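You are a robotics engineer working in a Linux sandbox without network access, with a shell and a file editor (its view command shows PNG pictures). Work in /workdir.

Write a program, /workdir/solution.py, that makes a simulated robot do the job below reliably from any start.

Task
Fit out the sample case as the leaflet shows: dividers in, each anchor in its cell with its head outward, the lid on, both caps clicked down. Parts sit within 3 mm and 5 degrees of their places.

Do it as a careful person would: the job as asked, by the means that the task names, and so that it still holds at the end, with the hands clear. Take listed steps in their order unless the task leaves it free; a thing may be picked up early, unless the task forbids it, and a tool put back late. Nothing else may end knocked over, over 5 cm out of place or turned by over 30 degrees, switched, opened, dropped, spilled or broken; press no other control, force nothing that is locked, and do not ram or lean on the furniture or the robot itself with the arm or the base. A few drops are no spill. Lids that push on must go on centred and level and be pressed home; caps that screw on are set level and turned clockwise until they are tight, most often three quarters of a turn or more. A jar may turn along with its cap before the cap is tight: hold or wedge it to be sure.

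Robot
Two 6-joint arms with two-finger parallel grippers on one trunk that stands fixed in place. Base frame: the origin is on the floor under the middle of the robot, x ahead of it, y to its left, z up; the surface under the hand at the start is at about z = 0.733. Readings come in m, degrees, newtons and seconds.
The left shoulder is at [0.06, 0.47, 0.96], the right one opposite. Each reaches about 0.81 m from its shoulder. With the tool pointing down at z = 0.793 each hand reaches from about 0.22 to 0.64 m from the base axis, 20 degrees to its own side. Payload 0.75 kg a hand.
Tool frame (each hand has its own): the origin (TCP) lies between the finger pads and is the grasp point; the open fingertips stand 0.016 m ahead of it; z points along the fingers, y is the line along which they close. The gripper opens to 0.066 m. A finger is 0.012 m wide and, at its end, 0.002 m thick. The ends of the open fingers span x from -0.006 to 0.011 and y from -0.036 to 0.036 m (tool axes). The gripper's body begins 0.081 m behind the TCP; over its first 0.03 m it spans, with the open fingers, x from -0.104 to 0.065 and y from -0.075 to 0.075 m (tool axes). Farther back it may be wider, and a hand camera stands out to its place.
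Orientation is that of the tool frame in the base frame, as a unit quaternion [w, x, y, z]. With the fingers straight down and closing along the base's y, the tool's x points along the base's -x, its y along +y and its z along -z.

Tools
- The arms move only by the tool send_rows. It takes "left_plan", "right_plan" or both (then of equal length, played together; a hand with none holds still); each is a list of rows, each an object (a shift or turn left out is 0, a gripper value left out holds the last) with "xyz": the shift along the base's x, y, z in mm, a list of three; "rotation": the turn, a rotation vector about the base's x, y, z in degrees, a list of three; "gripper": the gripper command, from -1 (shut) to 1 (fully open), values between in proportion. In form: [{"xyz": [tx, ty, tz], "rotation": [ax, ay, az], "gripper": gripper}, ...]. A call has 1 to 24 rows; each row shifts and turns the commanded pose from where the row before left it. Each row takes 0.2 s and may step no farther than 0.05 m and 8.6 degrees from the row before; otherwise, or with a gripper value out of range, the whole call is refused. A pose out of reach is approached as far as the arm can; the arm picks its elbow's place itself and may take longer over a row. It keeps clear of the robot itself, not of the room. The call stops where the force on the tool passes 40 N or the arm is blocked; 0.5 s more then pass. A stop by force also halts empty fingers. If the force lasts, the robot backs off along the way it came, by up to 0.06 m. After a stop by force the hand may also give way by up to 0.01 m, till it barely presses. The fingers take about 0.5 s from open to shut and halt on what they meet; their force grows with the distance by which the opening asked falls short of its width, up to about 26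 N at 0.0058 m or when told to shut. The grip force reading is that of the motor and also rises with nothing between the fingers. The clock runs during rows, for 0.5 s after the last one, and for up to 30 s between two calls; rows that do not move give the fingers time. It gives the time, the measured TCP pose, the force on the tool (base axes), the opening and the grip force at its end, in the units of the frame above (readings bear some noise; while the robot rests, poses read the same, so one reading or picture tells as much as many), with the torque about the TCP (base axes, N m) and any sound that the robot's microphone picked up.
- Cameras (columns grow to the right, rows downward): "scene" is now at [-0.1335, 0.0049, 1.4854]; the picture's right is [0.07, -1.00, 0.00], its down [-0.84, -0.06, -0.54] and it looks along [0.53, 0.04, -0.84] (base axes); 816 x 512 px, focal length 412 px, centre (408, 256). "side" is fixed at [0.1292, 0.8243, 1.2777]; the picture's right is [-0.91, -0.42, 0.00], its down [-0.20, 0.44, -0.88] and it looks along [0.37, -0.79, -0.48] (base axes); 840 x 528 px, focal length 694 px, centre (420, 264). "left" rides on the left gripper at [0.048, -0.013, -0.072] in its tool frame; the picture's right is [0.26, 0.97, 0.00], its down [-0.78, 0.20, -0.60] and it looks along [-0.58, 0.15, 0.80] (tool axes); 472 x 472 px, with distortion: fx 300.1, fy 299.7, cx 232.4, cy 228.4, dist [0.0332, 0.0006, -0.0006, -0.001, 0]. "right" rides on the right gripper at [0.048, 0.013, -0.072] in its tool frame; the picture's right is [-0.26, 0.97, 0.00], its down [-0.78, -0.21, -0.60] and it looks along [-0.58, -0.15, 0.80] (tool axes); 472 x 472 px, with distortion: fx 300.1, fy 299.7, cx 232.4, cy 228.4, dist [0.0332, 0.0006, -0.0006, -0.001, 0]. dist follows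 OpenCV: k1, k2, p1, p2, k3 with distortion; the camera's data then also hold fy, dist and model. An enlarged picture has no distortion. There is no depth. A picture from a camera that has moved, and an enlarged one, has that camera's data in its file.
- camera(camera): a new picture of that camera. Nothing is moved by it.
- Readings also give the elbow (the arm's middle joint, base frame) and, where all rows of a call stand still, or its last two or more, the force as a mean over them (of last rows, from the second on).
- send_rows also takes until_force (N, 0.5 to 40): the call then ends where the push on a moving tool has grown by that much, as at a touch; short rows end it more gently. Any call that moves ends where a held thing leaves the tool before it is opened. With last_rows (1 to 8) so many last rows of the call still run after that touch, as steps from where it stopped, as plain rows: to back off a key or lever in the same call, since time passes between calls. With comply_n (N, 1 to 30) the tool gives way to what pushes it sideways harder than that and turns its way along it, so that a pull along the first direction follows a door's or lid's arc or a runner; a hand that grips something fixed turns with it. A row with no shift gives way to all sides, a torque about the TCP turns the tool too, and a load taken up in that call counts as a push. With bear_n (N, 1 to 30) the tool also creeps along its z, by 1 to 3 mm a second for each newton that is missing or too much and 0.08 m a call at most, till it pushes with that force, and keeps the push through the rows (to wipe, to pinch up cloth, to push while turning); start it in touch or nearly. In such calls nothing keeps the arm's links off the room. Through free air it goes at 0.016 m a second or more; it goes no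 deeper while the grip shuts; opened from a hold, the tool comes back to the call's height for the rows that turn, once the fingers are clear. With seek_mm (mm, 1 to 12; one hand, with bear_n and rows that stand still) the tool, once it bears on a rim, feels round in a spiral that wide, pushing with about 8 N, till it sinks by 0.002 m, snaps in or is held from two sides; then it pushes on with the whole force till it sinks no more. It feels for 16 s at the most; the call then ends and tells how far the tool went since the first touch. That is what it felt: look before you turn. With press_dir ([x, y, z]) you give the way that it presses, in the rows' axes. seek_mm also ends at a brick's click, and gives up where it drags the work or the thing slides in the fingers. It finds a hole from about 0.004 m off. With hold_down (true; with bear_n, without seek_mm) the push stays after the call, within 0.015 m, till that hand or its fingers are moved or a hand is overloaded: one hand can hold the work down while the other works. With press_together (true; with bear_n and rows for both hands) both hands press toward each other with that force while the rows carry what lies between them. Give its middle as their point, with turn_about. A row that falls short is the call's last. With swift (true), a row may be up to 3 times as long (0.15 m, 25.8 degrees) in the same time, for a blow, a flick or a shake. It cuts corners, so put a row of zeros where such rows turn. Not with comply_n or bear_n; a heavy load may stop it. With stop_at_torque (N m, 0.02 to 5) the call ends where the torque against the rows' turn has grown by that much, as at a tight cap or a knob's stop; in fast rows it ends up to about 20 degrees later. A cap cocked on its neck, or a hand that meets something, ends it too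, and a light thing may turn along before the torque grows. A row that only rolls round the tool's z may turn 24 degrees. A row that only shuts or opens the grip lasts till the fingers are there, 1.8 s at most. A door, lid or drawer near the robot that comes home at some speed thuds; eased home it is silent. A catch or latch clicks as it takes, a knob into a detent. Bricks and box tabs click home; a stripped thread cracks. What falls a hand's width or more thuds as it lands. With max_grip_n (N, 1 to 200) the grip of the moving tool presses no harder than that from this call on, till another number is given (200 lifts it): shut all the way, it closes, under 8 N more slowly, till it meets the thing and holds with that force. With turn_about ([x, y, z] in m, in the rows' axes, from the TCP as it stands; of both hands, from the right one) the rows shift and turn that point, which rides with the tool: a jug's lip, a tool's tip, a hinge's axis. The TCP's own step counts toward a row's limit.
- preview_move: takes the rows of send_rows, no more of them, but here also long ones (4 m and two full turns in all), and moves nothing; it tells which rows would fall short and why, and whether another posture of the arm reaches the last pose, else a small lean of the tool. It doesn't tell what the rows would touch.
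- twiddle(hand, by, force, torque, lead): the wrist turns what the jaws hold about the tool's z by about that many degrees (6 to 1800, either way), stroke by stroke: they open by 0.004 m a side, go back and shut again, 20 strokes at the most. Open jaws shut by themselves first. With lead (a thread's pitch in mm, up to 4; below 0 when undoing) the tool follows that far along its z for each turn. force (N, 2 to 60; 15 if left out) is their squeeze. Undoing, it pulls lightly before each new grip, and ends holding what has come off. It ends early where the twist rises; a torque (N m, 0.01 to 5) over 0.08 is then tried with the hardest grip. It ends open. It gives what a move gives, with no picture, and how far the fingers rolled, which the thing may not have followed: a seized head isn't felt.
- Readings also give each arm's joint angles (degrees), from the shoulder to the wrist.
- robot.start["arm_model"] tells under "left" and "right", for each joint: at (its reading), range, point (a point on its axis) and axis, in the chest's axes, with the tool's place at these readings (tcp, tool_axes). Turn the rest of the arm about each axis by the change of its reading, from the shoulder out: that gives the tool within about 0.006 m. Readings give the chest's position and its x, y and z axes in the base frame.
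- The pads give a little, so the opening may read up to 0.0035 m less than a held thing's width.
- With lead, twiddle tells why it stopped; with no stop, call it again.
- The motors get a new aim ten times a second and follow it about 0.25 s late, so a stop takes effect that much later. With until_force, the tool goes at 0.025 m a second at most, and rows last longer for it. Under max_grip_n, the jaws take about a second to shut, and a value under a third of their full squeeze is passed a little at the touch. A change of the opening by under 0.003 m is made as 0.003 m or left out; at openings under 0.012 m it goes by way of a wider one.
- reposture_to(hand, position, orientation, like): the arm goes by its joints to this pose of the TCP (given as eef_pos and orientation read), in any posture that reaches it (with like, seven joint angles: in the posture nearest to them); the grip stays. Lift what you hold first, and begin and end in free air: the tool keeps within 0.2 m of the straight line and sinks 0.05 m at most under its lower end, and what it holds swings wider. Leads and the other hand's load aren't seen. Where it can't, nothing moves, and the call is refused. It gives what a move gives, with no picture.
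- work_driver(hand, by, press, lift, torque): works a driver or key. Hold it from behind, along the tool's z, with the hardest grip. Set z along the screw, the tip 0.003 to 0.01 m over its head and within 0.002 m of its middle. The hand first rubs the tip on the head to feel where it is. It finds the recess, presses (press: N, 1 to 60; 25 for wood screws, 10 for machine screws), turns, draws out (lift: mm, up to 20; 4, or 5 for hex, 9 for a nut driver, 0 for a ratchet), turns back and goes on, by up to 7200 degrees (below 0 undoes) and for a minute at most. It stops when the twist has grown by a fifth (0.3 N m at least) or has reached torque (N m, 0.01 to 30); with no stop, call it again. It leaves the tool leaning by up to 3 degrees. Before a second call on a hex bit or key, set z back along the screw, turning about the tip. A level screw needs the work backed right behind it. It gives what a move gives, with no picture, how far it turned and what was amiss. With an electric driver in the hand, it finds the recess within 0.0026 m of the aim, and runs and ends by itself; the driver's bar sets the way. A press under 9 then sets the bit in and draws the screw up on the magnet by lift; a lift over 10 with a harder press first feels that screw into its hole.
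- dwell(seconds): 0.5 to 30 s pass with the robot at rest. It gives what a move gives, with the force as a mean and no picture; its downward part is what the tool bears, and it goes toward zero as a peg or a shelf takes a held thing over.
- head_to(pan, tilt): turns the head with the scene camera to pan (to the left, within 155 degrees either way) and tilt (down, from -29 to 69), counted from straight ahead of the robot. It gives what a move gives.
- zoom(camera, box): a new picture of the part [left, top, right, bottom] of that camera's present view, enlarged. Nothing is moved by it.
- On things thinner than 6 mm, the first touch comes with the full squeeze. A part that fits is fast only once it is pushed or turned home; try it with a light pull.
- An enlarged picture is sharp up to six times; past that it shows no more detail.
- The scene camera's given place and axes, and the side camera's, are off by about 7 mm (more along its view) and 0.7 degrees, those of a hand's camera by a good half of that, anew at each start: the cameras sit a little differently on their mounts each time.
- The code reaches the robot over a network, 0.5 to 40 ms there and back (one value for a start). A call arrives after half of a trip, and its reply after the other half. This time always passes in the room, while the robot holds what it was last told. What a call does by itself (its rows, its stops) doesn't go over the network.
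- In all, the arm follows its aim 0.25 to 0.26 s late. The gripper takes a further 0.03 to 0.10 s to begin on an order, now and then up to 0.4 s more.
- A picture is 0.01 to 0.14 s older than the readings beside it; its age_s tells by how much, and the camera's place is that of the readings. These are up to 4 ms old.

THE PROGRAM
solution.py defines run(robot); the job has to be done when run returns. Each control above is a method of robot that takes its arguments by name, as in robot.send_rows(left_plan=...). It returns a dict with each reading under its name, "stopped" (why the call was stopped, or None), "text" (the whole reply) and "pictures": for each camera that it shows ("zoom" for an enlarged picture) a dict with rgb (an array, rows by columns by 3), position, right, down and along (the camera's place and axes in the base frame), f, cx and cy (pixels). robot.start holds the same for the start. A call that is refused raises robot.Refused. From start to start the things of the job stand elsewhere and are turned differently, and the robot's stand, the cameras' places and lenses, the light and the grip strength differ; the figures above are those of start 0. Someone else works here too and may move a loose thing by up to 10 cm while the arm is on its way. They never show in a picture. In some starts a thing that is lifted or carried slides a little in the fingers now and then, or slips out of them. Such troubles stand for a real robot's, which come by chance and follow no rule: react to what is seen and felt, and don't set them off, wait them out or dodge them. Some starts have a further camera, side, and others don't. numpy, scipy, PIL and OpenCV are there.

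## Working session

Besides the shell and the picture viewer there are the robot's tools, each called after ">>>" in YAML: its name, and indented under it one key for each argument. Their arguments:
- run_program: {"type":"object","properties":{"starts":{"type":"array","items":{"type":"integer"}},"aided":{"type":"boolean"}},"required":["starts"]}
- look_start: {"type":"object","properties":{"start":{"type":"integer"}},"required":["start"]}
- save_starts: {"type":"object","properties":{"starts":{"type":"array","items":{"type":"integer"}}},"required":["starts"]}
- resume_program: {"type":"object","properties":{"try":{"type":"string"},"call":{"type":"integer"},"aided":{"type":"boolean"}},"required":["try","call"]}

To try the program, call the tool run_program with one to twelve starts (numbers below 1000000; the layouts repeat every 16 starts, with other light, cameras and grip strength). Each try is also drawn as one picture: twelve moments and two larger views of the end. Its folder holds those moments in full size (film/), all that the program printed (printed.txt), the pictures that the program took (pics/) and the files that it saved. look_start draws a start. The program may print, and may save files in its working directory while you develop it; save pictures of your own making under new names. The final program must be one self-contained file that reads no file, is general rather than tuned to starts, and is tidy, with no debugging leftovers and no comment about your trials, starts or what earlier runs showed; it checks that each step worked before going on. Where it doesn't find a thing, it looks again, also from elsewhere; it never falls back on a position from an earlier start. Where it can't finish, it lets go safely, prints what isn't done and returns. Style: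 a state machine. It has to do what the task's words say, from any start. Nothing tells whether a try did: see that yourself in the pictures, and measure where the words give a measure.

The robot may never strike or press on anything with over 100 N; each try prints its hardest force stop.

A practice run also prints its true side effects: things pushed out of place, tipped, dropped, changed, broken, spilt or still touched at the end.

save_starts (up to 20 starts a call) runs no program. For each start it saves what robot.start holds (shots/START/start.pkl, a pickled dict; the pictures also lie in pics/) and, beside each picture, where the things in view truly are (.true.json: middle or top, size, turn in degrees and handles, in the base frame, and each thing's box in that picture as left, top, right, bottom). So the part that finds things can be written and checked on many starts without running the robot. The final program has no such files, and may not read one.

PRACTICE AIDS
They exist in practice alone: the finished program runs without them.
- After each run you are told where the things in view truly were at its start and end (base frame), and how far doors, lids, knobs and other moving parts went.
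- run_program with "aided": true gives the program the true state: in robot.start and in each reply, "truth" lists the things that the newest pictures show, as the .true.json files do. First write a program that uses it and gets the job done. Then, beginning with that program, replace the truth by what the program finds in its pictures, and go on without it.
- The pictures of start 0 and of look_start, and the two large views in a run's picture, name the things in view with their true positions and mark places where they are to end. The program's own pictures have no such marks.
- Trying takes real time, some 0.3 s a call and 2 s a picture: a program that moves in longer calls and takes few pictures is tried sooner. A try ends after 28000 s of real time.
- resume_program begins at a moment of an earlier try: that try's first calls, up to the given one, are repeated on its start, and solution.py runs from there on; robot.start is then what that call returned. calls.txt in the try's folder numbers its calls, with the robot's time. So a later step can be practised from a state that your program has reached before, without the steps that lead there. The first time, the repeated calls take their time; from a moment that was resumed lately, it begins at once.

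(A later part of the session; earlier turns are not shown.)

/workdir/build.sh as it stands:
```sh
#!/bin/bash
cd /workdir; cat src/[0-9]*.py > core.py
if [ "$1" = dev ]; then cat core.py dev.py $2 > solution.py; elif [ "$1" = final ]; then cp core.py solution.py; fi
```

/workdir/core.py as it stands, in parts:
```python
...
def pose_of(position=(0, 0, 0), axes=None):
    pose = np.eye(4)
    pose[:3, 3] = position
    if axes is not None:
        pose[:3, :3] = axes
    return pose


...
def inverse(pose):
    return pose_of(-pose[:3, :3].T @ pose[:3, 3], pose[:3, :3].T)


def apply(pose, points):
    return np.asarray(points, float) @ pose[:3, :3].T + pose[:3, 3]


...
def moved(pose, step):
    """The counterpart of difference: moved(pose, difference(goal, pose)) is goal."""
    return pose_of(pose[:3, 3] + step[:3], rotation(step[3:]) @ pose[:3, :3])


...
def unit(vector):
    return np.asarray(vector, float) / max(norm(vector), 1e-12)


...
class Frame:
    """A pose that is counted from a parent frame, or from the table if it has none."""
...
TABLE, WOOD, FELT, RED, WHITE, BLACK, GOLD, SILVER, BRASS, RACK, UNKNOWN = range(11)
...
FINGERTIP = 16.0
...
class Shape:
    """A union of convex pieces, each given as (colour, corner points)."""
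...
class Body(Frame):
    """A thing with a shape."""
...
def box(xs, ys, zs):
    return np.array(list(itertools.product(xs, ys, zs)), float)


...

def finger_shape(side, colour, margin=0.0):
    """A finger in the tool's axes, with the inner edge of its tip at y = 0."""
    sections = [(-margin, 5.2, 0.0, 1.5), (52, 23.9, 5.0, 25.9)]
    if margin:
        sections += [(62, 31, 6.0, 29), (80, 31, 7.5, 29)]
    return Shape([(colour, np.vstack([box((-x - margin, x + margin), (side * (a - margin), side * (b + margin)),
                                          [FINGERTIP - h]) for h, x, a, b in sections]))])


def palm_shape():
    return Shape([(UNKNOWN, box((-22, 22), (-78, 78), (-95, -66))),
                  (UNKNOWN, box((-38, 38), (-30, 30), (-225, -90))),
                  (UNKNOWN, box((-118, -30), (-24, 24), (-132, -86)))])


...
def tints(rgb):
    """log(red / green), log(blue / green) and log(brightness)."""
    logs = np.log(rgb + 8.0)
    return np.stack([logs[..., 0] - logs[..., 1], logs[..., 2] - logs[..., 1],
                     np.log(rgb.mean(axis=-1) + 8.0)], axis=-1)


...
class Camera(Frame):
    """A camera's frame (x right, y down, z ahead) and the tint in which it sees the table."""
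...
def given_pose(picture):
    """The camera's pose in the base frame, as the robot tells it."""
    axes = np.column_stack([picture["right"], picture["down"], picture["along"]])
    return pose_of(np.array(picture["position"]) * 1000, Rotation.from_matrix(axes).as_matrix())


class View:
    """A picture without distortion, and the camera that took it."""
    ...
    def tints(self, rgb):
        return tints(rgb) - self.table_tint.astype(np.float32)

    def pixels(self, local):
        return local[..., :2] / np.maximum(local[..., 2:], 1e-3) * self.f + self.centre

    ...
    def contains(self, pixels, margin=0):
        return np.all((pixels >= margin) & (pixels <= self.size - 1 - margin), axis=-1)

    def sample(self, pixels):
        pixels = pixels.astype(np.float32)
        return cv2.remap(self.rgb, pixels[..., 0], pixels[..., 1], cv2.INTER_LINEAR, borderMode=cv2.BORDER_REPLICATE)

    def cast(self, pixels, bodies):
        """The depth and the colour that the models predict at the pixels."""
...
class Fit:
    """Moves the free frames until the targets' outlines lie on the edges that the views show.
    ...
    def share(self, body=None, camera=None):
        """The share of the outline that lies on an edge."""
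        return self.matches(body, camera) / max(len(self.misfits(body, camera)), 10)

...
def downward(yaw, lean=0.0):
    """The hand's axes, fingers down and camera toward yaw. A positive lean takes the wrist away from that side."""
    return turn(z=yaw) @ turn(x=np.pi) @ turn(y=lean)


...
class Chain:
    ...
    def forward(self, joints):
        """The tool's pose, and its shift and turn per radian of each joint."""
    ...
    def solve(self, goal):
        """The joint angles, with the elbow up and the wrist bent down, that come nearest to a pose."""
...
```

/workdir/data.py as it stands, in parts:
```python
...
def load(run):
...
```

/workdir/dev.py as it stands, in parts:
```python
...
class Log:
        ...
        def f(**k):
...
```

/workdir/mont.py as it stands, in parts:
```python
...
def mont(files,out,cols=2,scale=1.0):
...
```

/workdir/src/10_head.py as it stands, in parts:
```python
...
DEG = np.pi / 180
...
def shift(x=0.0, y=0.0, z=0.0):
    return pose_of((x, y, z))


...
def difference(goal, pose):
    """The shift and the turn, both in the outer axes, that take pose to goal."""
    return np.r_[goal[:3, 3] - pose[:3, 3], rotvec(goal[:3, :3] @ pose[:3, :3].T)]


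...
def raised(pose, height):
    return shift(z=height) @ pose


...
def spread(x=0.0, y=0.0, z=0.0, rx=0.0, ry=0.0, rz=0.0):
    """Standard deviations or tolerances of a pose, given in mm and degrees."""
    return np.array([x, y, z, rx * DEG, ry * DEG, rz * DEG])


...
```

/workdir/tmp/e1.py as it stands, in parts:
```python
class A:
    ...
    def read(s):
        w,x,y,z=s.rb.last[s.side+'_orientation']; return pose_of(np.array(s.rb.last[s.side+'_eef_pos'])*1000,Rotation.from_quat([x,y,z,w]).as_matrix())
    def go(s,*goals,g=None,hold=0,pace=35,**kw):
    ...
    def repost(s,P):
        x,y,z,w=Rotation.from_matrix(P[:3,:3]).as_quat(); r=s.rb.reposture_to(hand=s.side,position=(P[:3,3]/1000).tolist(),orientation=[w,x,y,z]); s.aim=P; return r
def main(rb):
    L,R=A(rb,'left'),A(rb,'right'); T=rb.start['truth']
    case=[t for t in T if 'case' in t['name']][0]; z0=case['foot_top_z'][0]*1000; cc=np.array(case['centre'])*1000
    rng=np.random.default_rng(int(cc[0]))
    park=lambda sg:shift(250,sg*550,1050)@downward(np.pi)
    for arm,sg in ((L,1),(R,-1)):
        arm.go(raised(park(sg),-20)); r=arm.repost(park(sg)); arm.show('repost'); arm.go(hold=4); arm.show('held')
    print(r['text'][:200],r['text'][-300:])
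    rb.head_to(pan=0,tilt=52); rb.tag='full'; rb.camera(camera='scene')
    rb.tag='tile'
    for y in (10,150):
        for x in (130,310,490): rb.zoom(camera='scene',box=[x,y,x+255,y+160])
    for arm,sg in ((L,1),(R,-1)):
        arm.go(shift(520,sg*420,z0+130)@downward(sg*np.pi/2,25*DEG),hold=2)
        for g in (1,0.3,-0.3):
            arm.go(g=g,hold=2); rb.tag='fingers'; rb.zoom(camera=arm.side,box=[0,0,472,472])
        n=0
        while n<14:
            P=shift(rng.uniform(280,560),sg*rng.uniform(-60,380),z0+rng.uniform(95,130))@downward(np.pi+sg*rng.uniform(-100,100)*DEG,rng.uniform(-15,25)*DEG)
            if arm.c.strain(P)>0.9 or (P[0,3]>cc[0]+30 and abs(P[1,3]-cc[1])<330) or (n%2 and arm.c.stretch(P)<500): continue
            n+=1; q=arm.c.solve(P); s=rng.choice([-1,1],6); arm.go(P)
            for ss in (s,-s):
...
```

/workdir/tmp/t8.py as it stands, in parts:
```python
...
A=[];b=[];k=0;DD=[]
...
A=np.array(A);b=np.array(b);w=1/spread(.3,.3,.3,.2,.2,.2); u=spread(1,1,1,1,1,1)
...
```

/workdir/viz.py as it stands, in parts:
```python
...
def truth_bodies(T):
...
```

```bash
cd /workdir && export OMP_NUM_THREADS=1 && cat >> tmp/t8.py <<'E'
np.set_printoptions(precision=2)
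for i in range(112,140):
    J=A[i][:,:6]; print(r[i]/u, np.linalg.solve(J,r[i]))
from scipy.stats import kurtosis
print(kurtosis(r))
for lag in (1,2,3,4): print(lag,[round(np.corrcoef(r[lag:,j],r[:-lag,j])[0,1],2) for j in range(6)])
print((r/u).reshape(16,28,6).std(1))
E
python tmp/t8.py | tail -49
```

```text
[-0.88 -0.88  0.50  0.11 -0.05 -0.34] [-0.17 -0.05  0.19  0.11 -0.21 -0.12]
[ 2.70 -0.23 -0.73 -0.19  0.08  0.15] [-0.29  0.35 -0.52  0.19  0.06  0.20]
[-0.01  0.24 -0.75  0.07  0.06  0.20] [-0.00  0.04 -0.06  0.04 -0.08 -0.21]
[-2.96  0.10 -3.09  0.00  0.28  0.09] [-0.14  0.14  0.90  0.26  0.57 -0.03]
[ 2.12 -0.13  0.87  0.06 -0.40 -0.06] [ 0.02  0.00 -0.22  0.34  0.05 -0.16]
[-1.30  1.16 -1.47  0.05  0.18  0.25] [-0.10 -0.08 -0.28  0.07 -0.15  0.13]
[-1.29  0.39  0.35 -0.02  0.06 -0.05] [-0.05  0.26 -0.42 -0.07 -0.14  0.02]
[ 0.81 -0.36  0.93 -0.20 -0.19  0.09] [-0.03 -0.09  0.02 -0.02  0.20  0.07]
[ 0.77 -0.75 -0.20  0.09 -0.04 -0.02] [-0.06  0.24 -0.40  0.09 -0.18 -0.05]
[-1.51  1.27 -4.64  0.38  0.42  0.02] [ 0.01 -0.39 -0.27 -0.08 -0.09  0.07]
[-1.39 -0.81  2.43 -0.38 -0.46 -0.00] [-0.12 -0.77  0.90  0.11  0.72 -0.08]
[-1.96  0.96  0.40  0.19 -0.06 -0.20] [ 0.09  0.44 -0.73  0.21 -0.25 -0.03]
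[-1.49 -1.19 -2.28  0.09  0.18  0.01] [-0.23 -0.23 -0.12  0.04 -0.19  0.18]
[ 0.22 -0.52  1.30 -0.23 -0.13 -0.21] [-0.02 -0.15 -0.01 -0.18 -0.00  0.34]
[ 0.13  1.64 -0.97  0.12  0.09  0.02] [-0.12 -0.07 -0.33  0.02  0.11 -0.10]
[ 1.36 -0.09  1.59 -0.35 -0.02  0.01] [ 0.18  0.12 -0.09  0.22 -0.06  0.25]
[ 1.48 -0.83  1.51 -0.03 -0.01 -0.07] [ 0.10 -0.15  0.61  0.03  0.41 -0.21]
[ 2.49  0.00  2.37 -0.00  0.13  0.18] [-0.29  0.10 -0.68  0.10 -0.61  0.21]
[ 0.52  0.74 -0.53 -0.15 -0.03  0.08] [ 0.15  0.03 -0.14 -0.08  0.23 -0.10]
[ 1.96 -1.45  1.49 -0.11  0.06 -0.17] [-0.03  0.28 -0.86  0.08  0.54  0.28]
[ 1.05  0.27  2.01 -0.05 -0.15  0.05] [-0.11 -0.24  0.20  0.04  0.29  0.00]
[ 0.79 -0.06 -0.50 -0.03  0.28  0.14] [ 0.12 -0.33 -0.30  0.12 -0.24 -0.03]
[-1.41  1.53 -0.30 -0.13  0.10 -0.16] [ 0.03  0.68 -1.37 -0.10 -0.76  0.14]
[-1.36  1.64 -0.98 -0.14 -0.07 -0.06] [-0.06 -0.77  1.65 -0.00  1.04  0.02]
[-0.81 -0.50 -1.04  0.14  0.56  0.03] [-0.06 -0.45  0.22  0.16  0.34  0.01]
[ 1.13 -2.10  1.88  0.01 -0.09 -0.01] [ 0.28 -0.05 -0.47 -0.03 -0.42  0.28]
[-0.51 -0.44 -0.05  0.09 -0.07 -0.06] [-0.12  0.06 -0.13 -0.10 -0.08  0.11]
[-0.76  0.33 -0.16  0.15 -0.27 -0.01] [ 0.10 -0.28  0.55  0.24  0.41 -0.23]
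[ 1.94  0.22  0.58  0.11  0.34 -0.52]
1 [np.float64(0.22), np.float64(0.16), np.float64(0.12), np.float64(-0.06), np.float64(-0.08), np.float64(-0.2)]
2 [np.float64(0.12), np.float64(0.07), np.float64(0.06), np.float64(0.03), np.float64(-0.04), np.float64(0.04)]
3 [np.float64(0.11), np.float64(0.0), np.float64(0.05), np.float64(0.04), np.float64(0.06), np.float64(-0.09)]
4 [np.float64(0.07), np.float64(-0.03), np.float64(-0.03), np.float64(0.06), np.float64(-0.02), np.float64(0.03)]
[[ 0.81  1.10  1.28  0.17  0.16  0.14]
 [ 0.88  0.87  1.21  0.19  0.14  0.14]
 [ 0.79  0.83  1.38  0.19  0.14  0.14]
 [ 0.88  0.95  0.99  0.18  0.16  0.14]
 [ 1.45  0.93  1.62  0.16  0.22  0.13]
 [ 1.58  1.33  1.39  0.13  0.16  0.15]
 [ 1.39  1.29  1.47  0.15  0.15  0.14]
 [ 1.34  1.27  0.97  0.15  0.18  0.20]
 [ 1.36  1.36  1.29  0.17  0.15  0.15]
 [ 1.42  1.61  1.82  0.14  0.19  0.15]
 [ 1.39  0.92  1.56  0.13  0.15  0.13]
 [ 1.09  0.99  1.25  0.16  0.18  0.14]
 [ 0.78  0.54  1.41  0.11  0.15  0.15]
 [ 0.95  0.90  1.11  0.19  0.19  0.17]
 [ 1.11  0.89  1.15  0.12  0.13  0.17]
 [ 0.81  0.99  1.29  0.17  0.14  0.19]]
```

```bash
cd /workdir && python - <<'E'
s=open('tmp/e1.py').read()
s=s[:s.index('def main')]
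open('tmp/e0.py','w').write(s)
s+='''
def main(rb):
    L=A(rb,'left'); d=np.array([.24,.72,.41,.08,.07,.3])*DEG
    L.repost(shift(340,150,1000)@downward(np.pi))
    for P in (shift(380,80,850)@downward(-np.pi/2,15*DEG),shift(420,-60,830)@downward(-np.pi/2,25*DEG)):
        L.go(P); q=L.c.solve(P); s=np.sign(L.c.solve(raised(P,-5))-q); print(s,q/DEG,(L.c.solve(raised(P,-10))-q)/DEG)
        F=lambda k,m=0.3:L.c.forward(q-s*k*(2*d+m*DEG))[0]
        for name,way in (('fast',[F(1),F(1),P]),('slow',[F(1),F(1),F(.3),F(.15),P]),('big',[F(1,1),F(1,1),F(.5,1),F(.25,1),F(.1,1),P]),('bob',[raised(P,18),raised(P,18),raised(P,6),raised(P,3),P]),('none',[raised(P,.1),P])):
            D=[]
            for i in range(10):
                L.go(*way,hold=3); D.append(difference(L.read(),P)/spread(1,1,1,1,1,1))
            print(name,np.mean(D,0),np.std(D,0,ddof=1))
    rb.head_to(pan=150,tilt=0)
'''
open('tmp/e2.py','w').write(s)
E
./build.sh dev tmp/e2.py
```

```text
(no output)
```

>>> run_program:
  starts: [10]
  aided: true

```text
start 10: the program ran to its end; ended at 207 s after 104 calls; force stops 0; side effects: none; picture: runs/009_start10/film.png
truly, at the start (base frame, m): wooden sample case middle [0.477, 0.011, 0.751], turned -97.0 degrees; red cross divider middle [0.252, -0.318, 0.749], turned -84.0 degrees; white long divider middle [0.278, -0.315, 0.749], turned -84.0 degrees; white long divider middle [0.304, -0.312, 0.749], turned -84.0 degrees; white long divider middle [0.329, -0.309, 0.749], turned -84.0 degrees; white long divider middle [0.355, -0.307, 0.749], turned -84.0 degrees; gold countersunk anchor middle [0.552, 0.37, 0.735], turned 97.0 degrees; gold stud anchor middle [0.297, 0.148, 0.736], turned 72.0 degrees; gold dome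 anchor middle [0.696, 0.27, 0.736], turned -76.0 degrees; gold hook anchor middle [0.47, 0.243, 0.737], turned 97.0 degrees; gold eye anchor middle [0.345, 0.419, 0.737], turned 80.0 degrees; silver countersunk anchor middle [0.444, 0.4, 0.735], turned -86.0 degrees; silver stud anchor middle [0.614, 0.208, 0.736], turned 62.0 degrees; silver dome anchor middle [0.332, 0.269, 0.736], turned -99.0 degrees; silver hook anchor middle [0.55, 0.207, 0.737], turned -98.0 degrees; silver eye anchor middle [0.494, 0.37, 0.737], turned 83.0 degrees
truly, at the end (base frame, m): wooden sample case middle [0.477, 0.011, 0.751], turned -97.0 degrees; red cross divider middle [0.252, -0.318, 0.749], turned -84.0 degrees; white long divider middle [0.278, -0.315, 0.749], turned -84.0 degrees; white long divider middle [0.304, -0.312, 0.749], turned -84.0 degrees; white long divider middle [0.329, -0.309, 0.749], turned -84.0 degrees; white long divider middle [0.355, -0.307, 0.749], turned -84.0 degrees; gold countersunk anchor middle [0.552, 0.37, 0.735], turned 97.0 degrees; gold stud anchor middle [0.297, 0.148, 0.736], turned 72.0 degrees; gold dome anchor middle [0.696, 0.27, 0.736], turned -76.0 degrees; gold hook anchor middle [0.47, 0.243, 0.737], turned 97.0 degrees; gold eye anchor middle [0.345, 0.419, 0.737], turned 80.0 degrees; silver countersunk anchor middle [0.444, 0.4, 0.735], turned -86.0 degrees; silver stud anchor middle [0.614, 0.208, 0.736], turned 62.0 degrees; silver dome anchor middle [0.332, 0.269, 0.736], turned -99.0 degrees; silver hook anchor middle [0.55, 0.207, 0.737], turned -98.0 degrees; silver eye anchor middle [0.494, 0.37, 0.737], turned 83.0 degrees
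```

```bash
cd /workdir && grep -v '^\s*$' runs/009_start10/printed.txt
```

```text
[-1.  1.  1.  1. -1. -1.] [ 46.56  30.4   88.64  13.33  50.68 129.  ] [-0.    0.95  0.5   0.28 -1.41 -0.44]
fast [-4.1   1.48 -5.02  0.59  0.45 -0.17] [1.32 0.84 1.21 0.14 0.2  0.13]
slow [-2.99  0.7  -4.72  0.48  0.3  -0.28] [0.71 0.63 0.56 0.09 0.1  0.1 ]
big [-3.62  1.31 -5.51  0.55  0.36 -0.18] [0.84 0.68 0.93 0.09 0.14 0.14]
bob [-3.5   1.83 -5.95  0.65  0.32  0.11] [0.67 0.71 0.93 0.04 0.06 0.08]
none [-4.17  3.16 -8.3   0.84  0.51  0.01] [0.2  0.32 1.18 0.11 0.08 0.01]
[-1.  1.  1.  1. -1. -1.] [ 51.04  55.46  48.02  18.31  57.9  133.78] [-0.    0.76  0.48  0.25 -1.17 -0.46]
fast [ -5.26   3.13 -11.25   0.98   0.53  -0.17] [1.73 1.59 1.8  0.2  0.16 0.09]
slow [ -3.76   3.68 -10.15   0.91   0.53  -0.18] [1.04 0.79 1.02 0.22 0.17 0.12]
big [-3.44  4.1  -9.84  0.87  0.49 -0.12] [0.67 0.81 1.79 0.23 0.21 0.1 ]
bob [ -2.88   4.71 -11.28   0.84   0.56  -0.08] [0.68 0.63 1.63 0.16 0.09 0.06]
none [ -3.36   6.1  -13.58   1.06   0.73  -0.04] [0.2  0.28 0.33 0.04 0.07 0.04]
```

```bash
cd /workdir
python - <<'E'
import data; from mont import mont
F=[]
for s in (8,9,10,11,12,13,14,15):
    log,P=data.load(f'runs/008_start{s}'); f=[o['file'] for o in P if o['tag']=='fingers']; F+=[f[s%3],f[3+s%3]]
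mont(F,'tmp/a.png',6,0.5)
E
```

```text
(no output)
```

View /workdir/tmp/a.png

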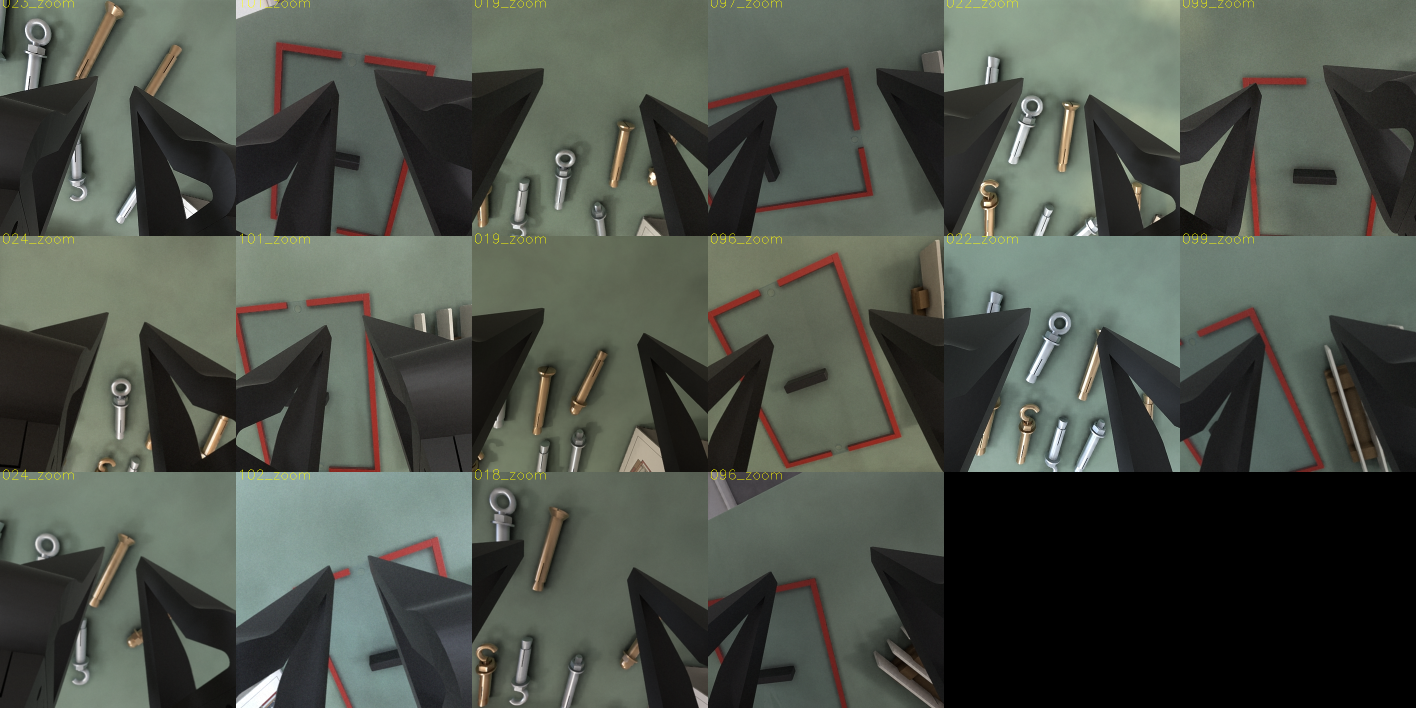

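```bash
cd /workdir && export OMP_NUM_THREADS=1 && cat > tmp/t9.py <<'E'
import sys,time,pickle; sys.path.insert(0,'.')
from core import *; import data, viz; from mont import mont
from scipy.optimize import least_squares
np.set_printoptions(precision=2,suppress=True,linewidth=200)
def tool(last,side):
    w,x,y,z=last[side+'_orientation']; return pose_of(np.array(last[side+'_eef_pos'])*1000,Rotation.from_quat([x,y,z,w]).as_matrix())
S=[]
for s in range(8,16):
    log,P=data.load(f'runs/008_start{s}')
    for side in ('left','right'):
        V=[]
        for o in [o for o in P if o['cam']==side and o['tag']=='fingers']:
            p=data.pic(o); m=inverse(tool(o['last'],side))@given_pose(p); v=View(Camera(side,p,m),p); v.g=o['last'][side+'_finger_gap']*1000; V.append(v)
        S.append(dict(s=s,side=side,V=V,m=m,d=np.zeros(6)))
# params: x+ tip, x- tip, y inner, thickness, inner edge dx,dy per h, outer edge dx,dy per h
th=np.array([6,-6,0,1.5,.36,.1,-.1,.47])
def segs(th,k,g):
    A=np.array([th[0],k*(g/2+th[2]),16]); B=np.array([th[1],k*(g/2+th[2]),16]); C=np.array([th[1],k*(g/2+th[2]+th[3]),16])
    return [(A,B,np.array([0,-k,0.])),(A,A+45*np.array([th[4],k*th[5],-1]),np.array([0,-k,0.])),(C,C+35*np.array([th[6],k*th[7],-1]),np.array([-1,0,1.]))]
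ts=np.linspace(.12,.9,10)[:,None]
def pts(th,e,d):
    T=inverse(moved(e['m'],d)); out=[]
    for v in e['V']:
        P=[];N=[]
        for k in (-1,1):
            for a,b,o in segs(th,k,v.g):
                p=v.pixels(apply(T,a+(b-a)*ts)); n=unit((p[-1]-p[0])[::-1]*[1,-1]); n*=np.sign(n@(v.pixels(apply(T,a+o))-v.pixels(apply(T,a)))); P.append(p); N.append(np.tile(n,(10,1)))
        out.append((np.vstack(P),np.vstack(N)))
    return out
def find(e,R):
    e['E']=[]
    for v,(P,N) in zip(e['V'],pts(th,e,e['d'])):
        st=np.arange(-R,R+.1,.25); g=v.sample(P[:,None]+st[None,:,None]*N[:,None]); g=g[...,1]; g=np.minimum(g,np.exp(v.table_tint[2])*1.15)
        gr=g[:,8:]-g[:,:-8]; i=gr.argmax(1); e['E'].append((P+N*st[i+4][:,None],N,(gr.max(1)>12)&v.contains(P,5)))
def res(th,e,d): return np.r_[np.concatenate([np.sum((E-P)*N,1)*w for (E,N,w),(P,_) in zip(e['E'],pts(th,e,d))]),d/spread(8,8,8,.5,.5,.5)]
U=spread(1,1,1,1,1,1)
for R in (60,30,15,8,4,3,3):
    for e in S: find(e,R)
    for it in range(4):
        n=8+6*len(S); H=np.zeros((n,n)); g=np.zeros(n); rr=[]
        for i,e in enumerate(S):
            r=res(th,e,e['d']); J=np.array([(res(th+1e-4*np.eye(8)[j],e,e['d'])-r)/1e-4 for j in range(8)]+[(res(th,e,e['d']+1e-4*U*np.eye(6)[j])-r)/1e-4 for j in range(6)]).T
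            w=1/(1+(r/max(.5,R/8))**2); w[-6:]=1; ix=np.r_[:8,8+6*i:14+6*i]; H[np.ix_(ix,ix)]+=J.T@(J*w[:,None]); g[ix]-=J.T@(w*r); rr.append(np.median(np.abs(r)))
        H[:8,:8]+=np.diag([1,1,1,1,300,300,300,300])*(100 if R>20 else .1); dx=np.linalg.solve(H,g); th=th+dx[:8]
        for i,e in enumerate(S): e['d']=e['d']+dx[8+6*i:14+6*i]*U
    print(R,np.array2string(th,precision=3),np.array(rr))
for e in S: print(e['s'],e['side'],e['d']/U,e['V'][0].table_tint)
print(np.median([e['d']/U for e in S],0))
ims=[]
for e in S[:4]:
    v=e['V'][1]; im=cv2.resize(np.uint8(v.rgb[...,::-1]),None,fx=2,fy=2)
    for p in pts(th,e,e['d'])[1][0]: cv2.circle(im,(int(p[0]*2+1),int(p[1]*2+1)),2,(0,255,255),-1)
    ims.append(im[200:700,100:850])
mont(ims,'tmp/a.png',2,.8)
E
python tmp/t9.py
```

```text
60 [ 1.841 -1.862  0.004  0.256  0.1    0.294 -0.344  0.053] [2.02 2.7  2.1  1.94 0.87 2.58 2.25 1.69 1.14 1.43 3.19 1.87 3.11 0.76 2.45 0.87]
30 [-0.688  0.648 -0.258  0.717  0.323  0.054 -0.394  0.105] [0.62 0.67 0.99 0.7  1.06 1.14 1.14 1.18 1.11 0.64 1.27 1.15 1.32 0.46 0.59 0.7 ]
15 [-3.405 -1.384  0.288  0.125  0.37   0.029 -0.42   0.123] [0.48 0.46 0.53 0.38 0.81 0.71 0.65 0.54 0.45 0.36 0.64 0.99 0.65 0.65 0.47 0.46]
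8 [-4.06  -1.724  0.568 -0.02   0.407  0.018 -0.389  0.111] [0.3  0.35 0.38 0.36 0.45 0.41 0.35 0.5  0.35 0.34 0.53 0.35 0.52 0.46 0.32 0.21]
4 [-4.758 -2.054  0.784 -0.116  0.436  0.014 -0.371  0.104] [0.25 0.19 0.3  0.24 0.26 0.27 0.26 0.13 0.18 0.22 0.31 0.19 0.32 0.37 0.23 0.22]
3 [-5.296 -2.465  0.929 -0.12   0.454  0.013 -0.361  0.1  ] [0.2  0.23 0.19 0.21 0.19 0.21 0.21 0.11 0.19 0.16 0.18 0.13 0.22 0.33 0.25 0.15]
3 [-5.697 -2.657  1.011 -0.168  0.467  0.015 -0.363  0.1  ] [0.16 0.23 0.16 0.18 0.17 0.25 0.2  0.1  0.17 0.23 0.21 0.15 0.23 0.31 0.21 0.18]
8 left [ 0.52  0.46  9.92 -0.2   0.11 -0.34] [-0.1  -0.1   4.84]
8 right [-6.68 -5.25 15.51  0.02 -0.08  0.31] [-0.09 -0.08  4.69]
9 left [ 0.04 -4.69 10.15  0.04  0.21 -0.14] [-0.09 -0.15  4.73]
9 right [-0.74 -1.69 11.47 -0.06  0.02 -0.45] [-0.09 -0.09  4.64]
10 left [ 5.11  1.34  9.5  -0.11 -0.09 -0.45] [-0.12 -0.12  4.82]
10 right [-3.86  0.18 11.91 -0.05 -0.04 -0.34] [-0.08 -0.12  4.59]
11 left [-0.87 -5.71 10.85 -0.16  0.16 -0.22] [-0.06 -0.16  4.8 ]
11 right [-0.25  2.31 11.02  0.01  0.01  0.11] [-0.1  -0.11  4.86]
12 left [ 3.46 -5.48  8.93 -0.17  0.07 -0.01] [-0.12 -0.09  4.83]
12 right [ 1.79  2.96 10.09 -0.04  0.02  0.04] [-0.06 -0.17  4.67]
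13 left [-3.06 -3.13 14.57 -0.09  0.2  -0.17] [-0.16 -0.07  4.83]
13 right [ 1.24 -1.7  14.38 -0.6   0.08 -0.03] [-0.13 -0.09  4.74]
14 left [-0.8  -2.88 11.15 -0.15  0.19  0.06] [-0.11 -0.11  4.74]
14 right [-0.24 -1.33 13.54 -0.31  0.23 -0.06] [-0.16 -0.03  4.86]
15 left [ 0.8   4.5  12.43 -0.23 -0.13 -0.28] [-0.08 -0.12  4.6 ]
15 right [ 3.99  1.56  9.   -0.11  0.06  0.05] [-0.09 -0.1   4.57]
[-0.1  -1.51 11.08 -0.11  0.06 -0.1 ]
```

View /workdir/tmp/a.png

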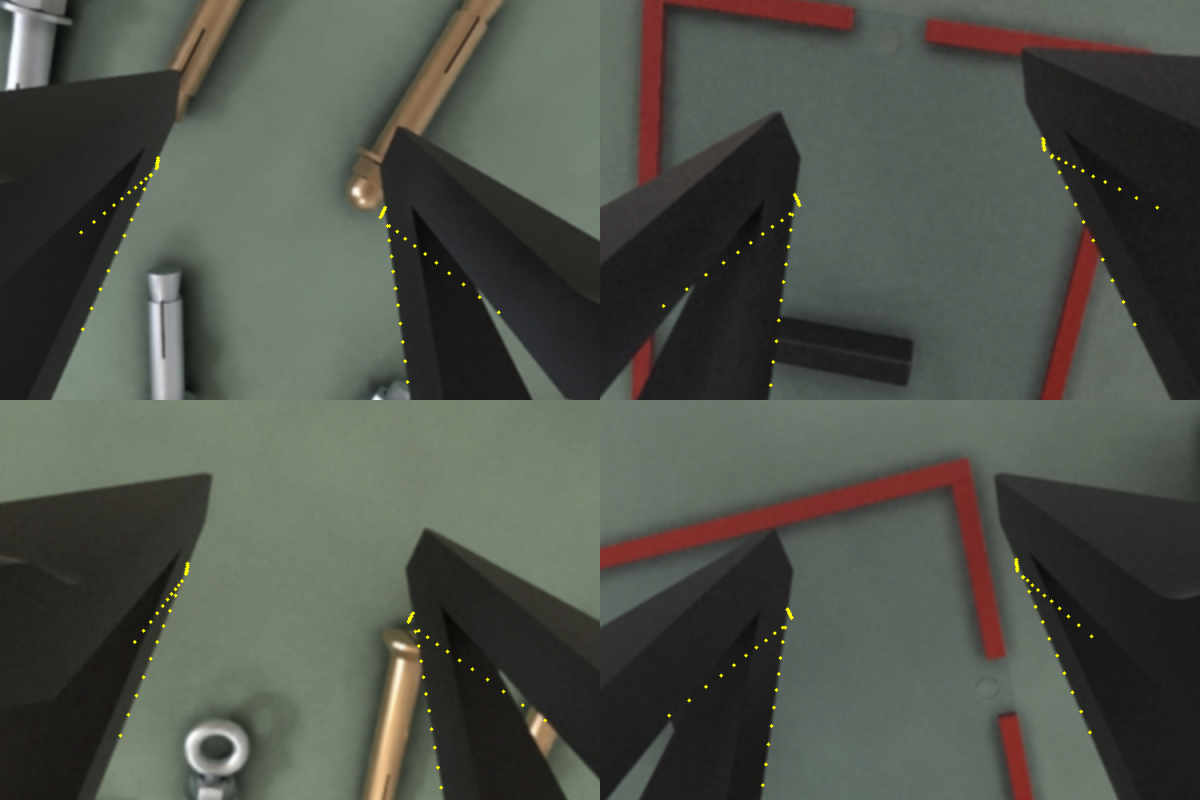

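```bash
cd /workdir && export OMP_NUM_THREADS=1 && sed -i 's/th=np.array(\[6,-6,0,1.5,.36,.1,-.1,.47\])/th=np.array([-6,6,0,1.5,-.2,.1,.3,.47])/; s/np.array(\[-1,0,1.\])/np.array([1,0,0.])/; s/for R in (60,30,15/for R in (40,25,25,15/; s/(100 if R>20 else .1)/(1e5 if R>20 else .1)/' tmp/t9.py && python tmp/t9.py
```

```text
40 [-6.007  6.007 -0.006  1.502 -0.202  0.096  0.299  0.47 ] [0.57 1.99 0.76 0.59 0.56 1.97 0.94 0.65 0.86 0.59 0.76 0.68 0.82 0.56 1.12 0.45]
25 [-5.991  5.991 -0.002  1.498 -0.202  0.096  0.297  0.469] [0.37 0.62 0.33 0.4  0.47 0.4  0.39 0.35 0.41 0.38 0.49 0.52 0.48 0.44 0.43 0.36]
25 [-5.977  5.977  0.001  1.494 -0.202  0.096  0.295  0.468] [0.46 0.55 0.3  0.4  0.46 0.41 0.36 0.37 0.39 0.33 0.47 0.5  0.49 0.4  0.45 0.42]
15 [ 0.32  10.171 -0.088  2.338 -0.361  0.102  0.203  0.426] [0.15 0.18 0.16 0.17 0.22 0.18 0.16 0.17 0.15 0.12 0.2  0.2  0.19 0.16 0.18 0.17]
8 [ 0.526 10.335 -0.074  2.147 -0.363  0.101  0.202  0.432] [0.16 0.16 0.15 0.16 0.19 0.15 0.17 0.17 0.16 0.15 0.19 0.16 0.17 0.15 0.21 0.16]
4 [ 0.533 10.369 -0.066  2.04  -0.361  0.1    0.201  0.435] [0.19 0.21 0.23 0.08 0.21 0.18 0.21 0.17 0.2  0.17 0.21 0.13 0.21 0.22 0.22 0.19]
3 [ 0.523 10.367 -0.061  2.022 -0.361  0.1    0.201  0.436] [0.18 0.23 0.22 0.12 0.23 0.03 0.22 0.21 0.22 0.05 0.22 0.14 0.23 0.21 0.23 0.13]
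3 [ 0.527 10.364 -0.066  2.054 -0.361  0.1    0.201  0.435] [0.18 0.22 0.22 0.04 0.24 0.05 0.2  0.23 0.22 0.2  0.24 0.19 0.24 0.23 0.24 0.22]
8 left [ 0.52  0.56  0.7  -0.22  0.01 -0.25] [-0.1  -0.1   4.84]
8 right [-6.39 -5.32  8.2   0.16 -0.19  0.18] [-0.09 -0.08  4.69]
9 left [-0.42 -4.61 -0.49  0.07  0.4  -0.06] [-0.09 -0.15  4.73]
9 right [-0.53 -1.25  3.24  0.23 -0.2  -0.33] [-0.09 -0.09  4.64]
10 left [ 5.07  1.7  -0.07 -0.05 -0.09 -0.26] [-0.12 -0.12  4.82]
10 right [-4.52  0.53 -1.71  0.05 -0.2  -0.29] [-0.08 -0.12  4.59]
11 left [-0.88 -5.42  0.3  -0.04 -0.05 -0.05] [-0.06 -0.16  4.8 ]
11 right [-0.3   2.5   2.57  0.14 -0.06  0.2 ] [-0.1  -0.11  4.86]
12 left [ 3.16 -5.49 -1.59 -0.18  0.08 -0.  ] [-0.12 -0.09  4.83]
12 right [ 1.94  2.78  1.46 -0.03 -0.12 -0.09] [-0.06 -0.17  4.67]
13 left [-3.09 -3.11  6.72 -0.03  0.23 -0.28] [-0.16 -0.07  4.83]
13 right [ 1.32 -1.44  6.32 -0.37  0.09  0.01] [-0.13 -0.09  4.74]
14 left [-0.87 -2.65 -0.03 -0.12  0.01  0.26] [-0.11 -0.11  4.74]
14 right [ 0.1  -1.46  8.29 -0.34  0.32 -0.04] [-0.16 -0.03  4.86]
15 left [ 1.07  4.69  4.8  -0.19 -0.26 -0.21] [-0.08 -0.12  4.6 ]
15 right [3.84 1.65 0.32 0.03 0.11 0.03] [-0.09 -0.1   4.57]
[-0.1  -1.34  1.08 -0.03 -0.02 -0.06]
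```

View /workdir/tmp/a.png

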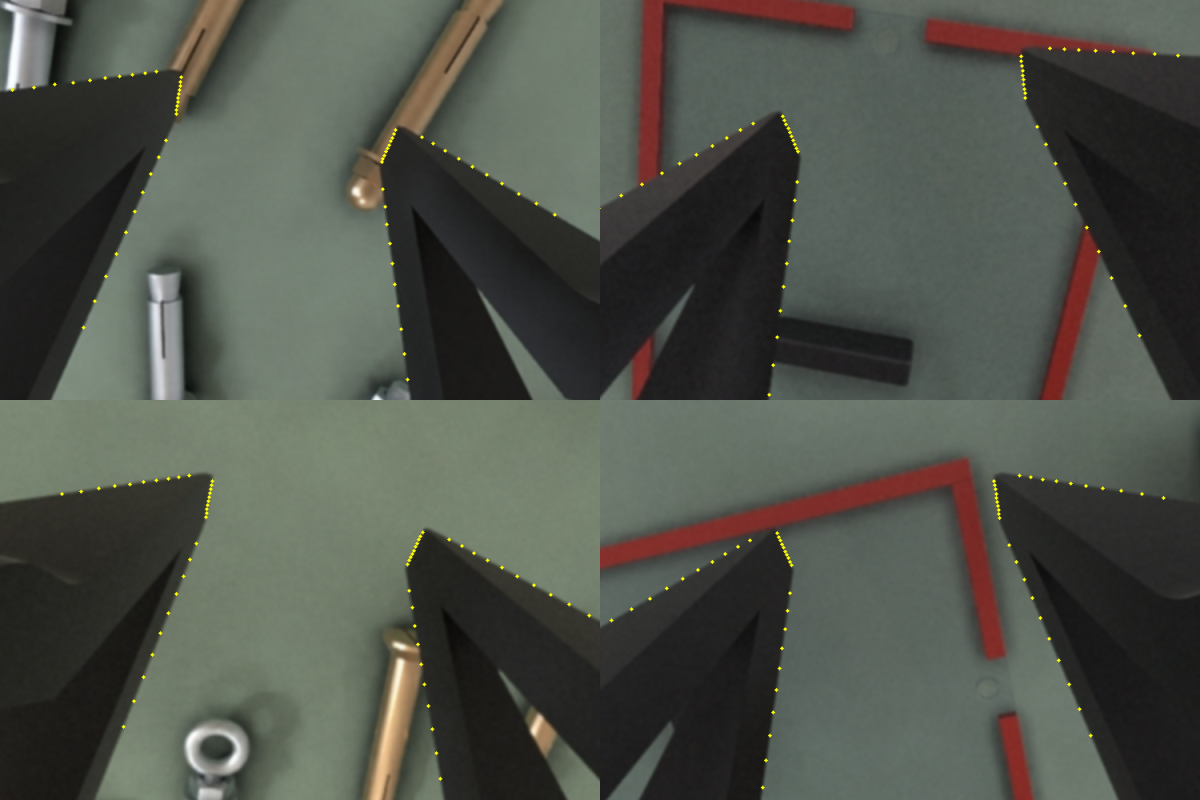

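```bash
cd /workdir && export OMP_NUM_THREADS=1
python - <<'E'
s=open('src/20_models.py').read()
a=s.index('def finger_shape'); b=s.index('def palm_shape')
s=s[:a]+'''def finger_shape(side, colour, margin=0.0):
    """A finger in the tool's axes, with the inner edge of its tip at y = 0."""
    sections = [(-margin, 0.5, 10.4, 0.0, 2.0), (52, -18.3, 20.8, 5.2, 24.6)]
    if margin:
        sections += [(62, -31, 26, 6.0, 31), (80, -31, 26, 7.5, 31)]
    return Shape([(colour, np.vstack([box((x0 - margin, x1 + margin), (side * (y0 - margin), side * (y1 + margin)),
                                          [FINGERTIP - h]) for h, x0, x1, y0, y1 in sections]))])


'''+s[b:]
open('src/20_models.py','w').write(s)
E
./build.sh; cat > tmp/t10.py <<'E'
import sys,time,pickle; sys.path.insert(0,'.')
from core import *; import data, viz; from mont import mont
from multiprocessing import Pool
def tool(last,side):
    w,x,y,z=last[side+'_orientation']; return pose_of(np.array(last[side+'_eef_pos'])*1000,Rotation.from_quat([x,y,z,w]).as_matrix())
def samples(v,B):
    px=np.random.default_rng(0).uniform([4,4],v.size-5,(12000,2)); c=[v.cast(px+d,B)[1] for d in ([0,0],[3,0],[-3,0],[0,3],[0,-3])]
    ok=np.all(np.array(c)==c[0],0); return c[0][ok],v.tints(v.sample(px[ok][None])[0])
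def job(s):
    log,P=data.load(f'runs/00{7+s//8}_start{s}'); B,z0=viz.truth_bodies(P[0]['truth']); out=[]
    full=data.pic(P[0]); cam=Camera('scene',full,raised(given_pose(full),-z0))
    V=[View(cam,data.pic(o)) for o in P if o['tag']=='tile']
    Fit(V,B,B,{cam:spread(7,7,12,1,1,1)},20)
    free={b:spread(.4,.4,0,0,0,.4) for b in B}; free[cam]=spread(7,7,12,1,1,1); f=Fit(V,B,B,free,3)
    for v in V: out.append((s,'scene',v.table_tint,*samples(v,B)))
    for o in [o for o in P if o['tag']=='view'][::2]:
        side=o['cam']; p=data.pic(o); T=tool(o['last'],side); m=inverse(T)@given_pose(p); hand=Frame(raised(T,-z0))
        cam=Camera(side,p,m,hand); g=o['last'][side+'_finger_gap']*1000
        F=[Body('f',finger_shape(k,UNKNOWN,8),shift(y=k*g/2),hand) for k in (-1,1)]; v=View(cam,p)
        Fit([v],B,B+F,{hand:spread(8,8,8,3,3,3)},25); f=Fit([v],B,B+F,{hand:spread(8,8,8,3,3,3)},8)
        if f.share()>.75: out.append((s,side,v.table_tint,*samples(v,B+F)))
    return out
out=sum(Pool(2).map(job,range(16)),[]); pickle.dump(out,open('tmp/pal.pkl','wb'))
np.set_printoptions(precision=3,suppress=True,linewidth=200)
G=np.full((700,1400,3),255,np.uint8)
for k,cam in enumerate(('scene','hand')):
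    O=[o for o in out if (o[1]=='scene')==(cam=='scene')]; C=np.concatenate([o[3] for o in O]); T=np.vstack([o[4] for o in O]); tt=np.array([o[2] for o in O]); print(cam,len(O),tt.min(0),tt.max(0),tt.mean(0))
    for c,n in enumerate('TABLE WOOD FELT RED WHITE BLACK GOLD SILVER BRASS RACK'.split()):
        t=T[C==c]
        if len(t)>5:
            print(n,len(t),np.median(t,0),(np.percentile(t,90,0)-np.percentile(t,10,0))/2.56,np.corrcoef(t.T)[[0,0,1],[1,2,2]])
            for p in t[::max(1,len(t)//1500)]: cv2.circle(G,(int(700*k+100+p[0]*400),int(250-p[1]*400)),1,[(0,160,0),(0,90,200),(120,0,0),(0,0,255),(255,0,255),(0,0,0),(0,210,230),(255,200,0),(0,255,0),(60,60,60)][c],-1)
cv2.imwrite('tmp/a.png',G)
E
time python tmp/t10.py
```

```text
scene 96 [-0.159 -0.185  4.405] [-0.052 -0.054  5.171] [-0.102 -0.103  4.785]
TABLE 1031602 [0.101 0.039 0.033] [0.06  0.05  0.465] [0.351 0.055 0.043]
WOOD 19898 [ 0.472 -0.305 -0.391] [0.034 0.062 0.233] [ 0.371 -0.271 -0.055]
FELT 31837 [ 0.038  0.304 -0.708] [0.027 0.031 0.136] [-0.712 -0.578  0.565]
RED 2131 [ 1.109 -0.097 -0.644] [0.079 0.032 0.176] [-0.316  0.154  0.466]
WHITE 17726 [ 0.161  0.026 -0.168] [0.023 0.02  0.255] [-0.496 -0.442  0.607]
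GOLD 6361 [ 0.286 -0.152 -0.044] [0.048 0.046 0.285] [-0.559 -0.229  0.741]
SILVER 6501 [0.088 0.119 0.184] [0.035 0.026 0.269] [0.154 0.466 0.401]
BRASS 134 [ 0.456 -0.936 -0.412] [0.129 0.219 0.358] [-0.938 -0.922  0.886]
RACK 2922 [ 0.353 -0.227 -0.659] [0.029 0.029 0.347] [-0.389 -0.043  0.13 ]
hand 128 [-0.164 -0.186  4.548] [-0.047 -0.005  5.345] [-0.099 -0.102  4.843]
TABLE 449490 [0.013 0.007 0.03 ] [0.052 0.047 0.343] [0.412 0.152 0.397]
WOOD 44909 [ 0.455 -0.284 -0.446] [0.06  0.074 0.341] [-0.06  -0.082  0.05 ]
FELT 66358 [ 0.032  0.299 -0.693] [0.039 0.049 0.214] [-0.834 -0.294  0.333]
RED 1196 [ 0.976 -0.074 -0.534] [0.159 0.047 0.286] [-0.487  0.384  0.074]
WHITE 14045 [ 0.146  0.024 -0.116] [0.03  0.025 0.376] [-0.658 -0.26   0.449]
GOLD 6661 [ 0.284 -0.148 -0.005] [0.053 0.053 0.308] [-0.62  -0.332  0.803]
SILVER 6498 [0.087 0.118 0.216] [0.038 0.034 0.298] [0.109 0.413 0.469]
BRASS 244 [ 0.453 -0.957 -0.497] [0.136 0.217 0.332] [-0.861 -0.773  0.691]
RACK 11551 [ 0.323 -0.206 -0.756] [0.029 0.046 0.303] [-0.499 -0.268  0.281]
real	0m40.064s
user	1m17.568s
sys	0m0.675s
```

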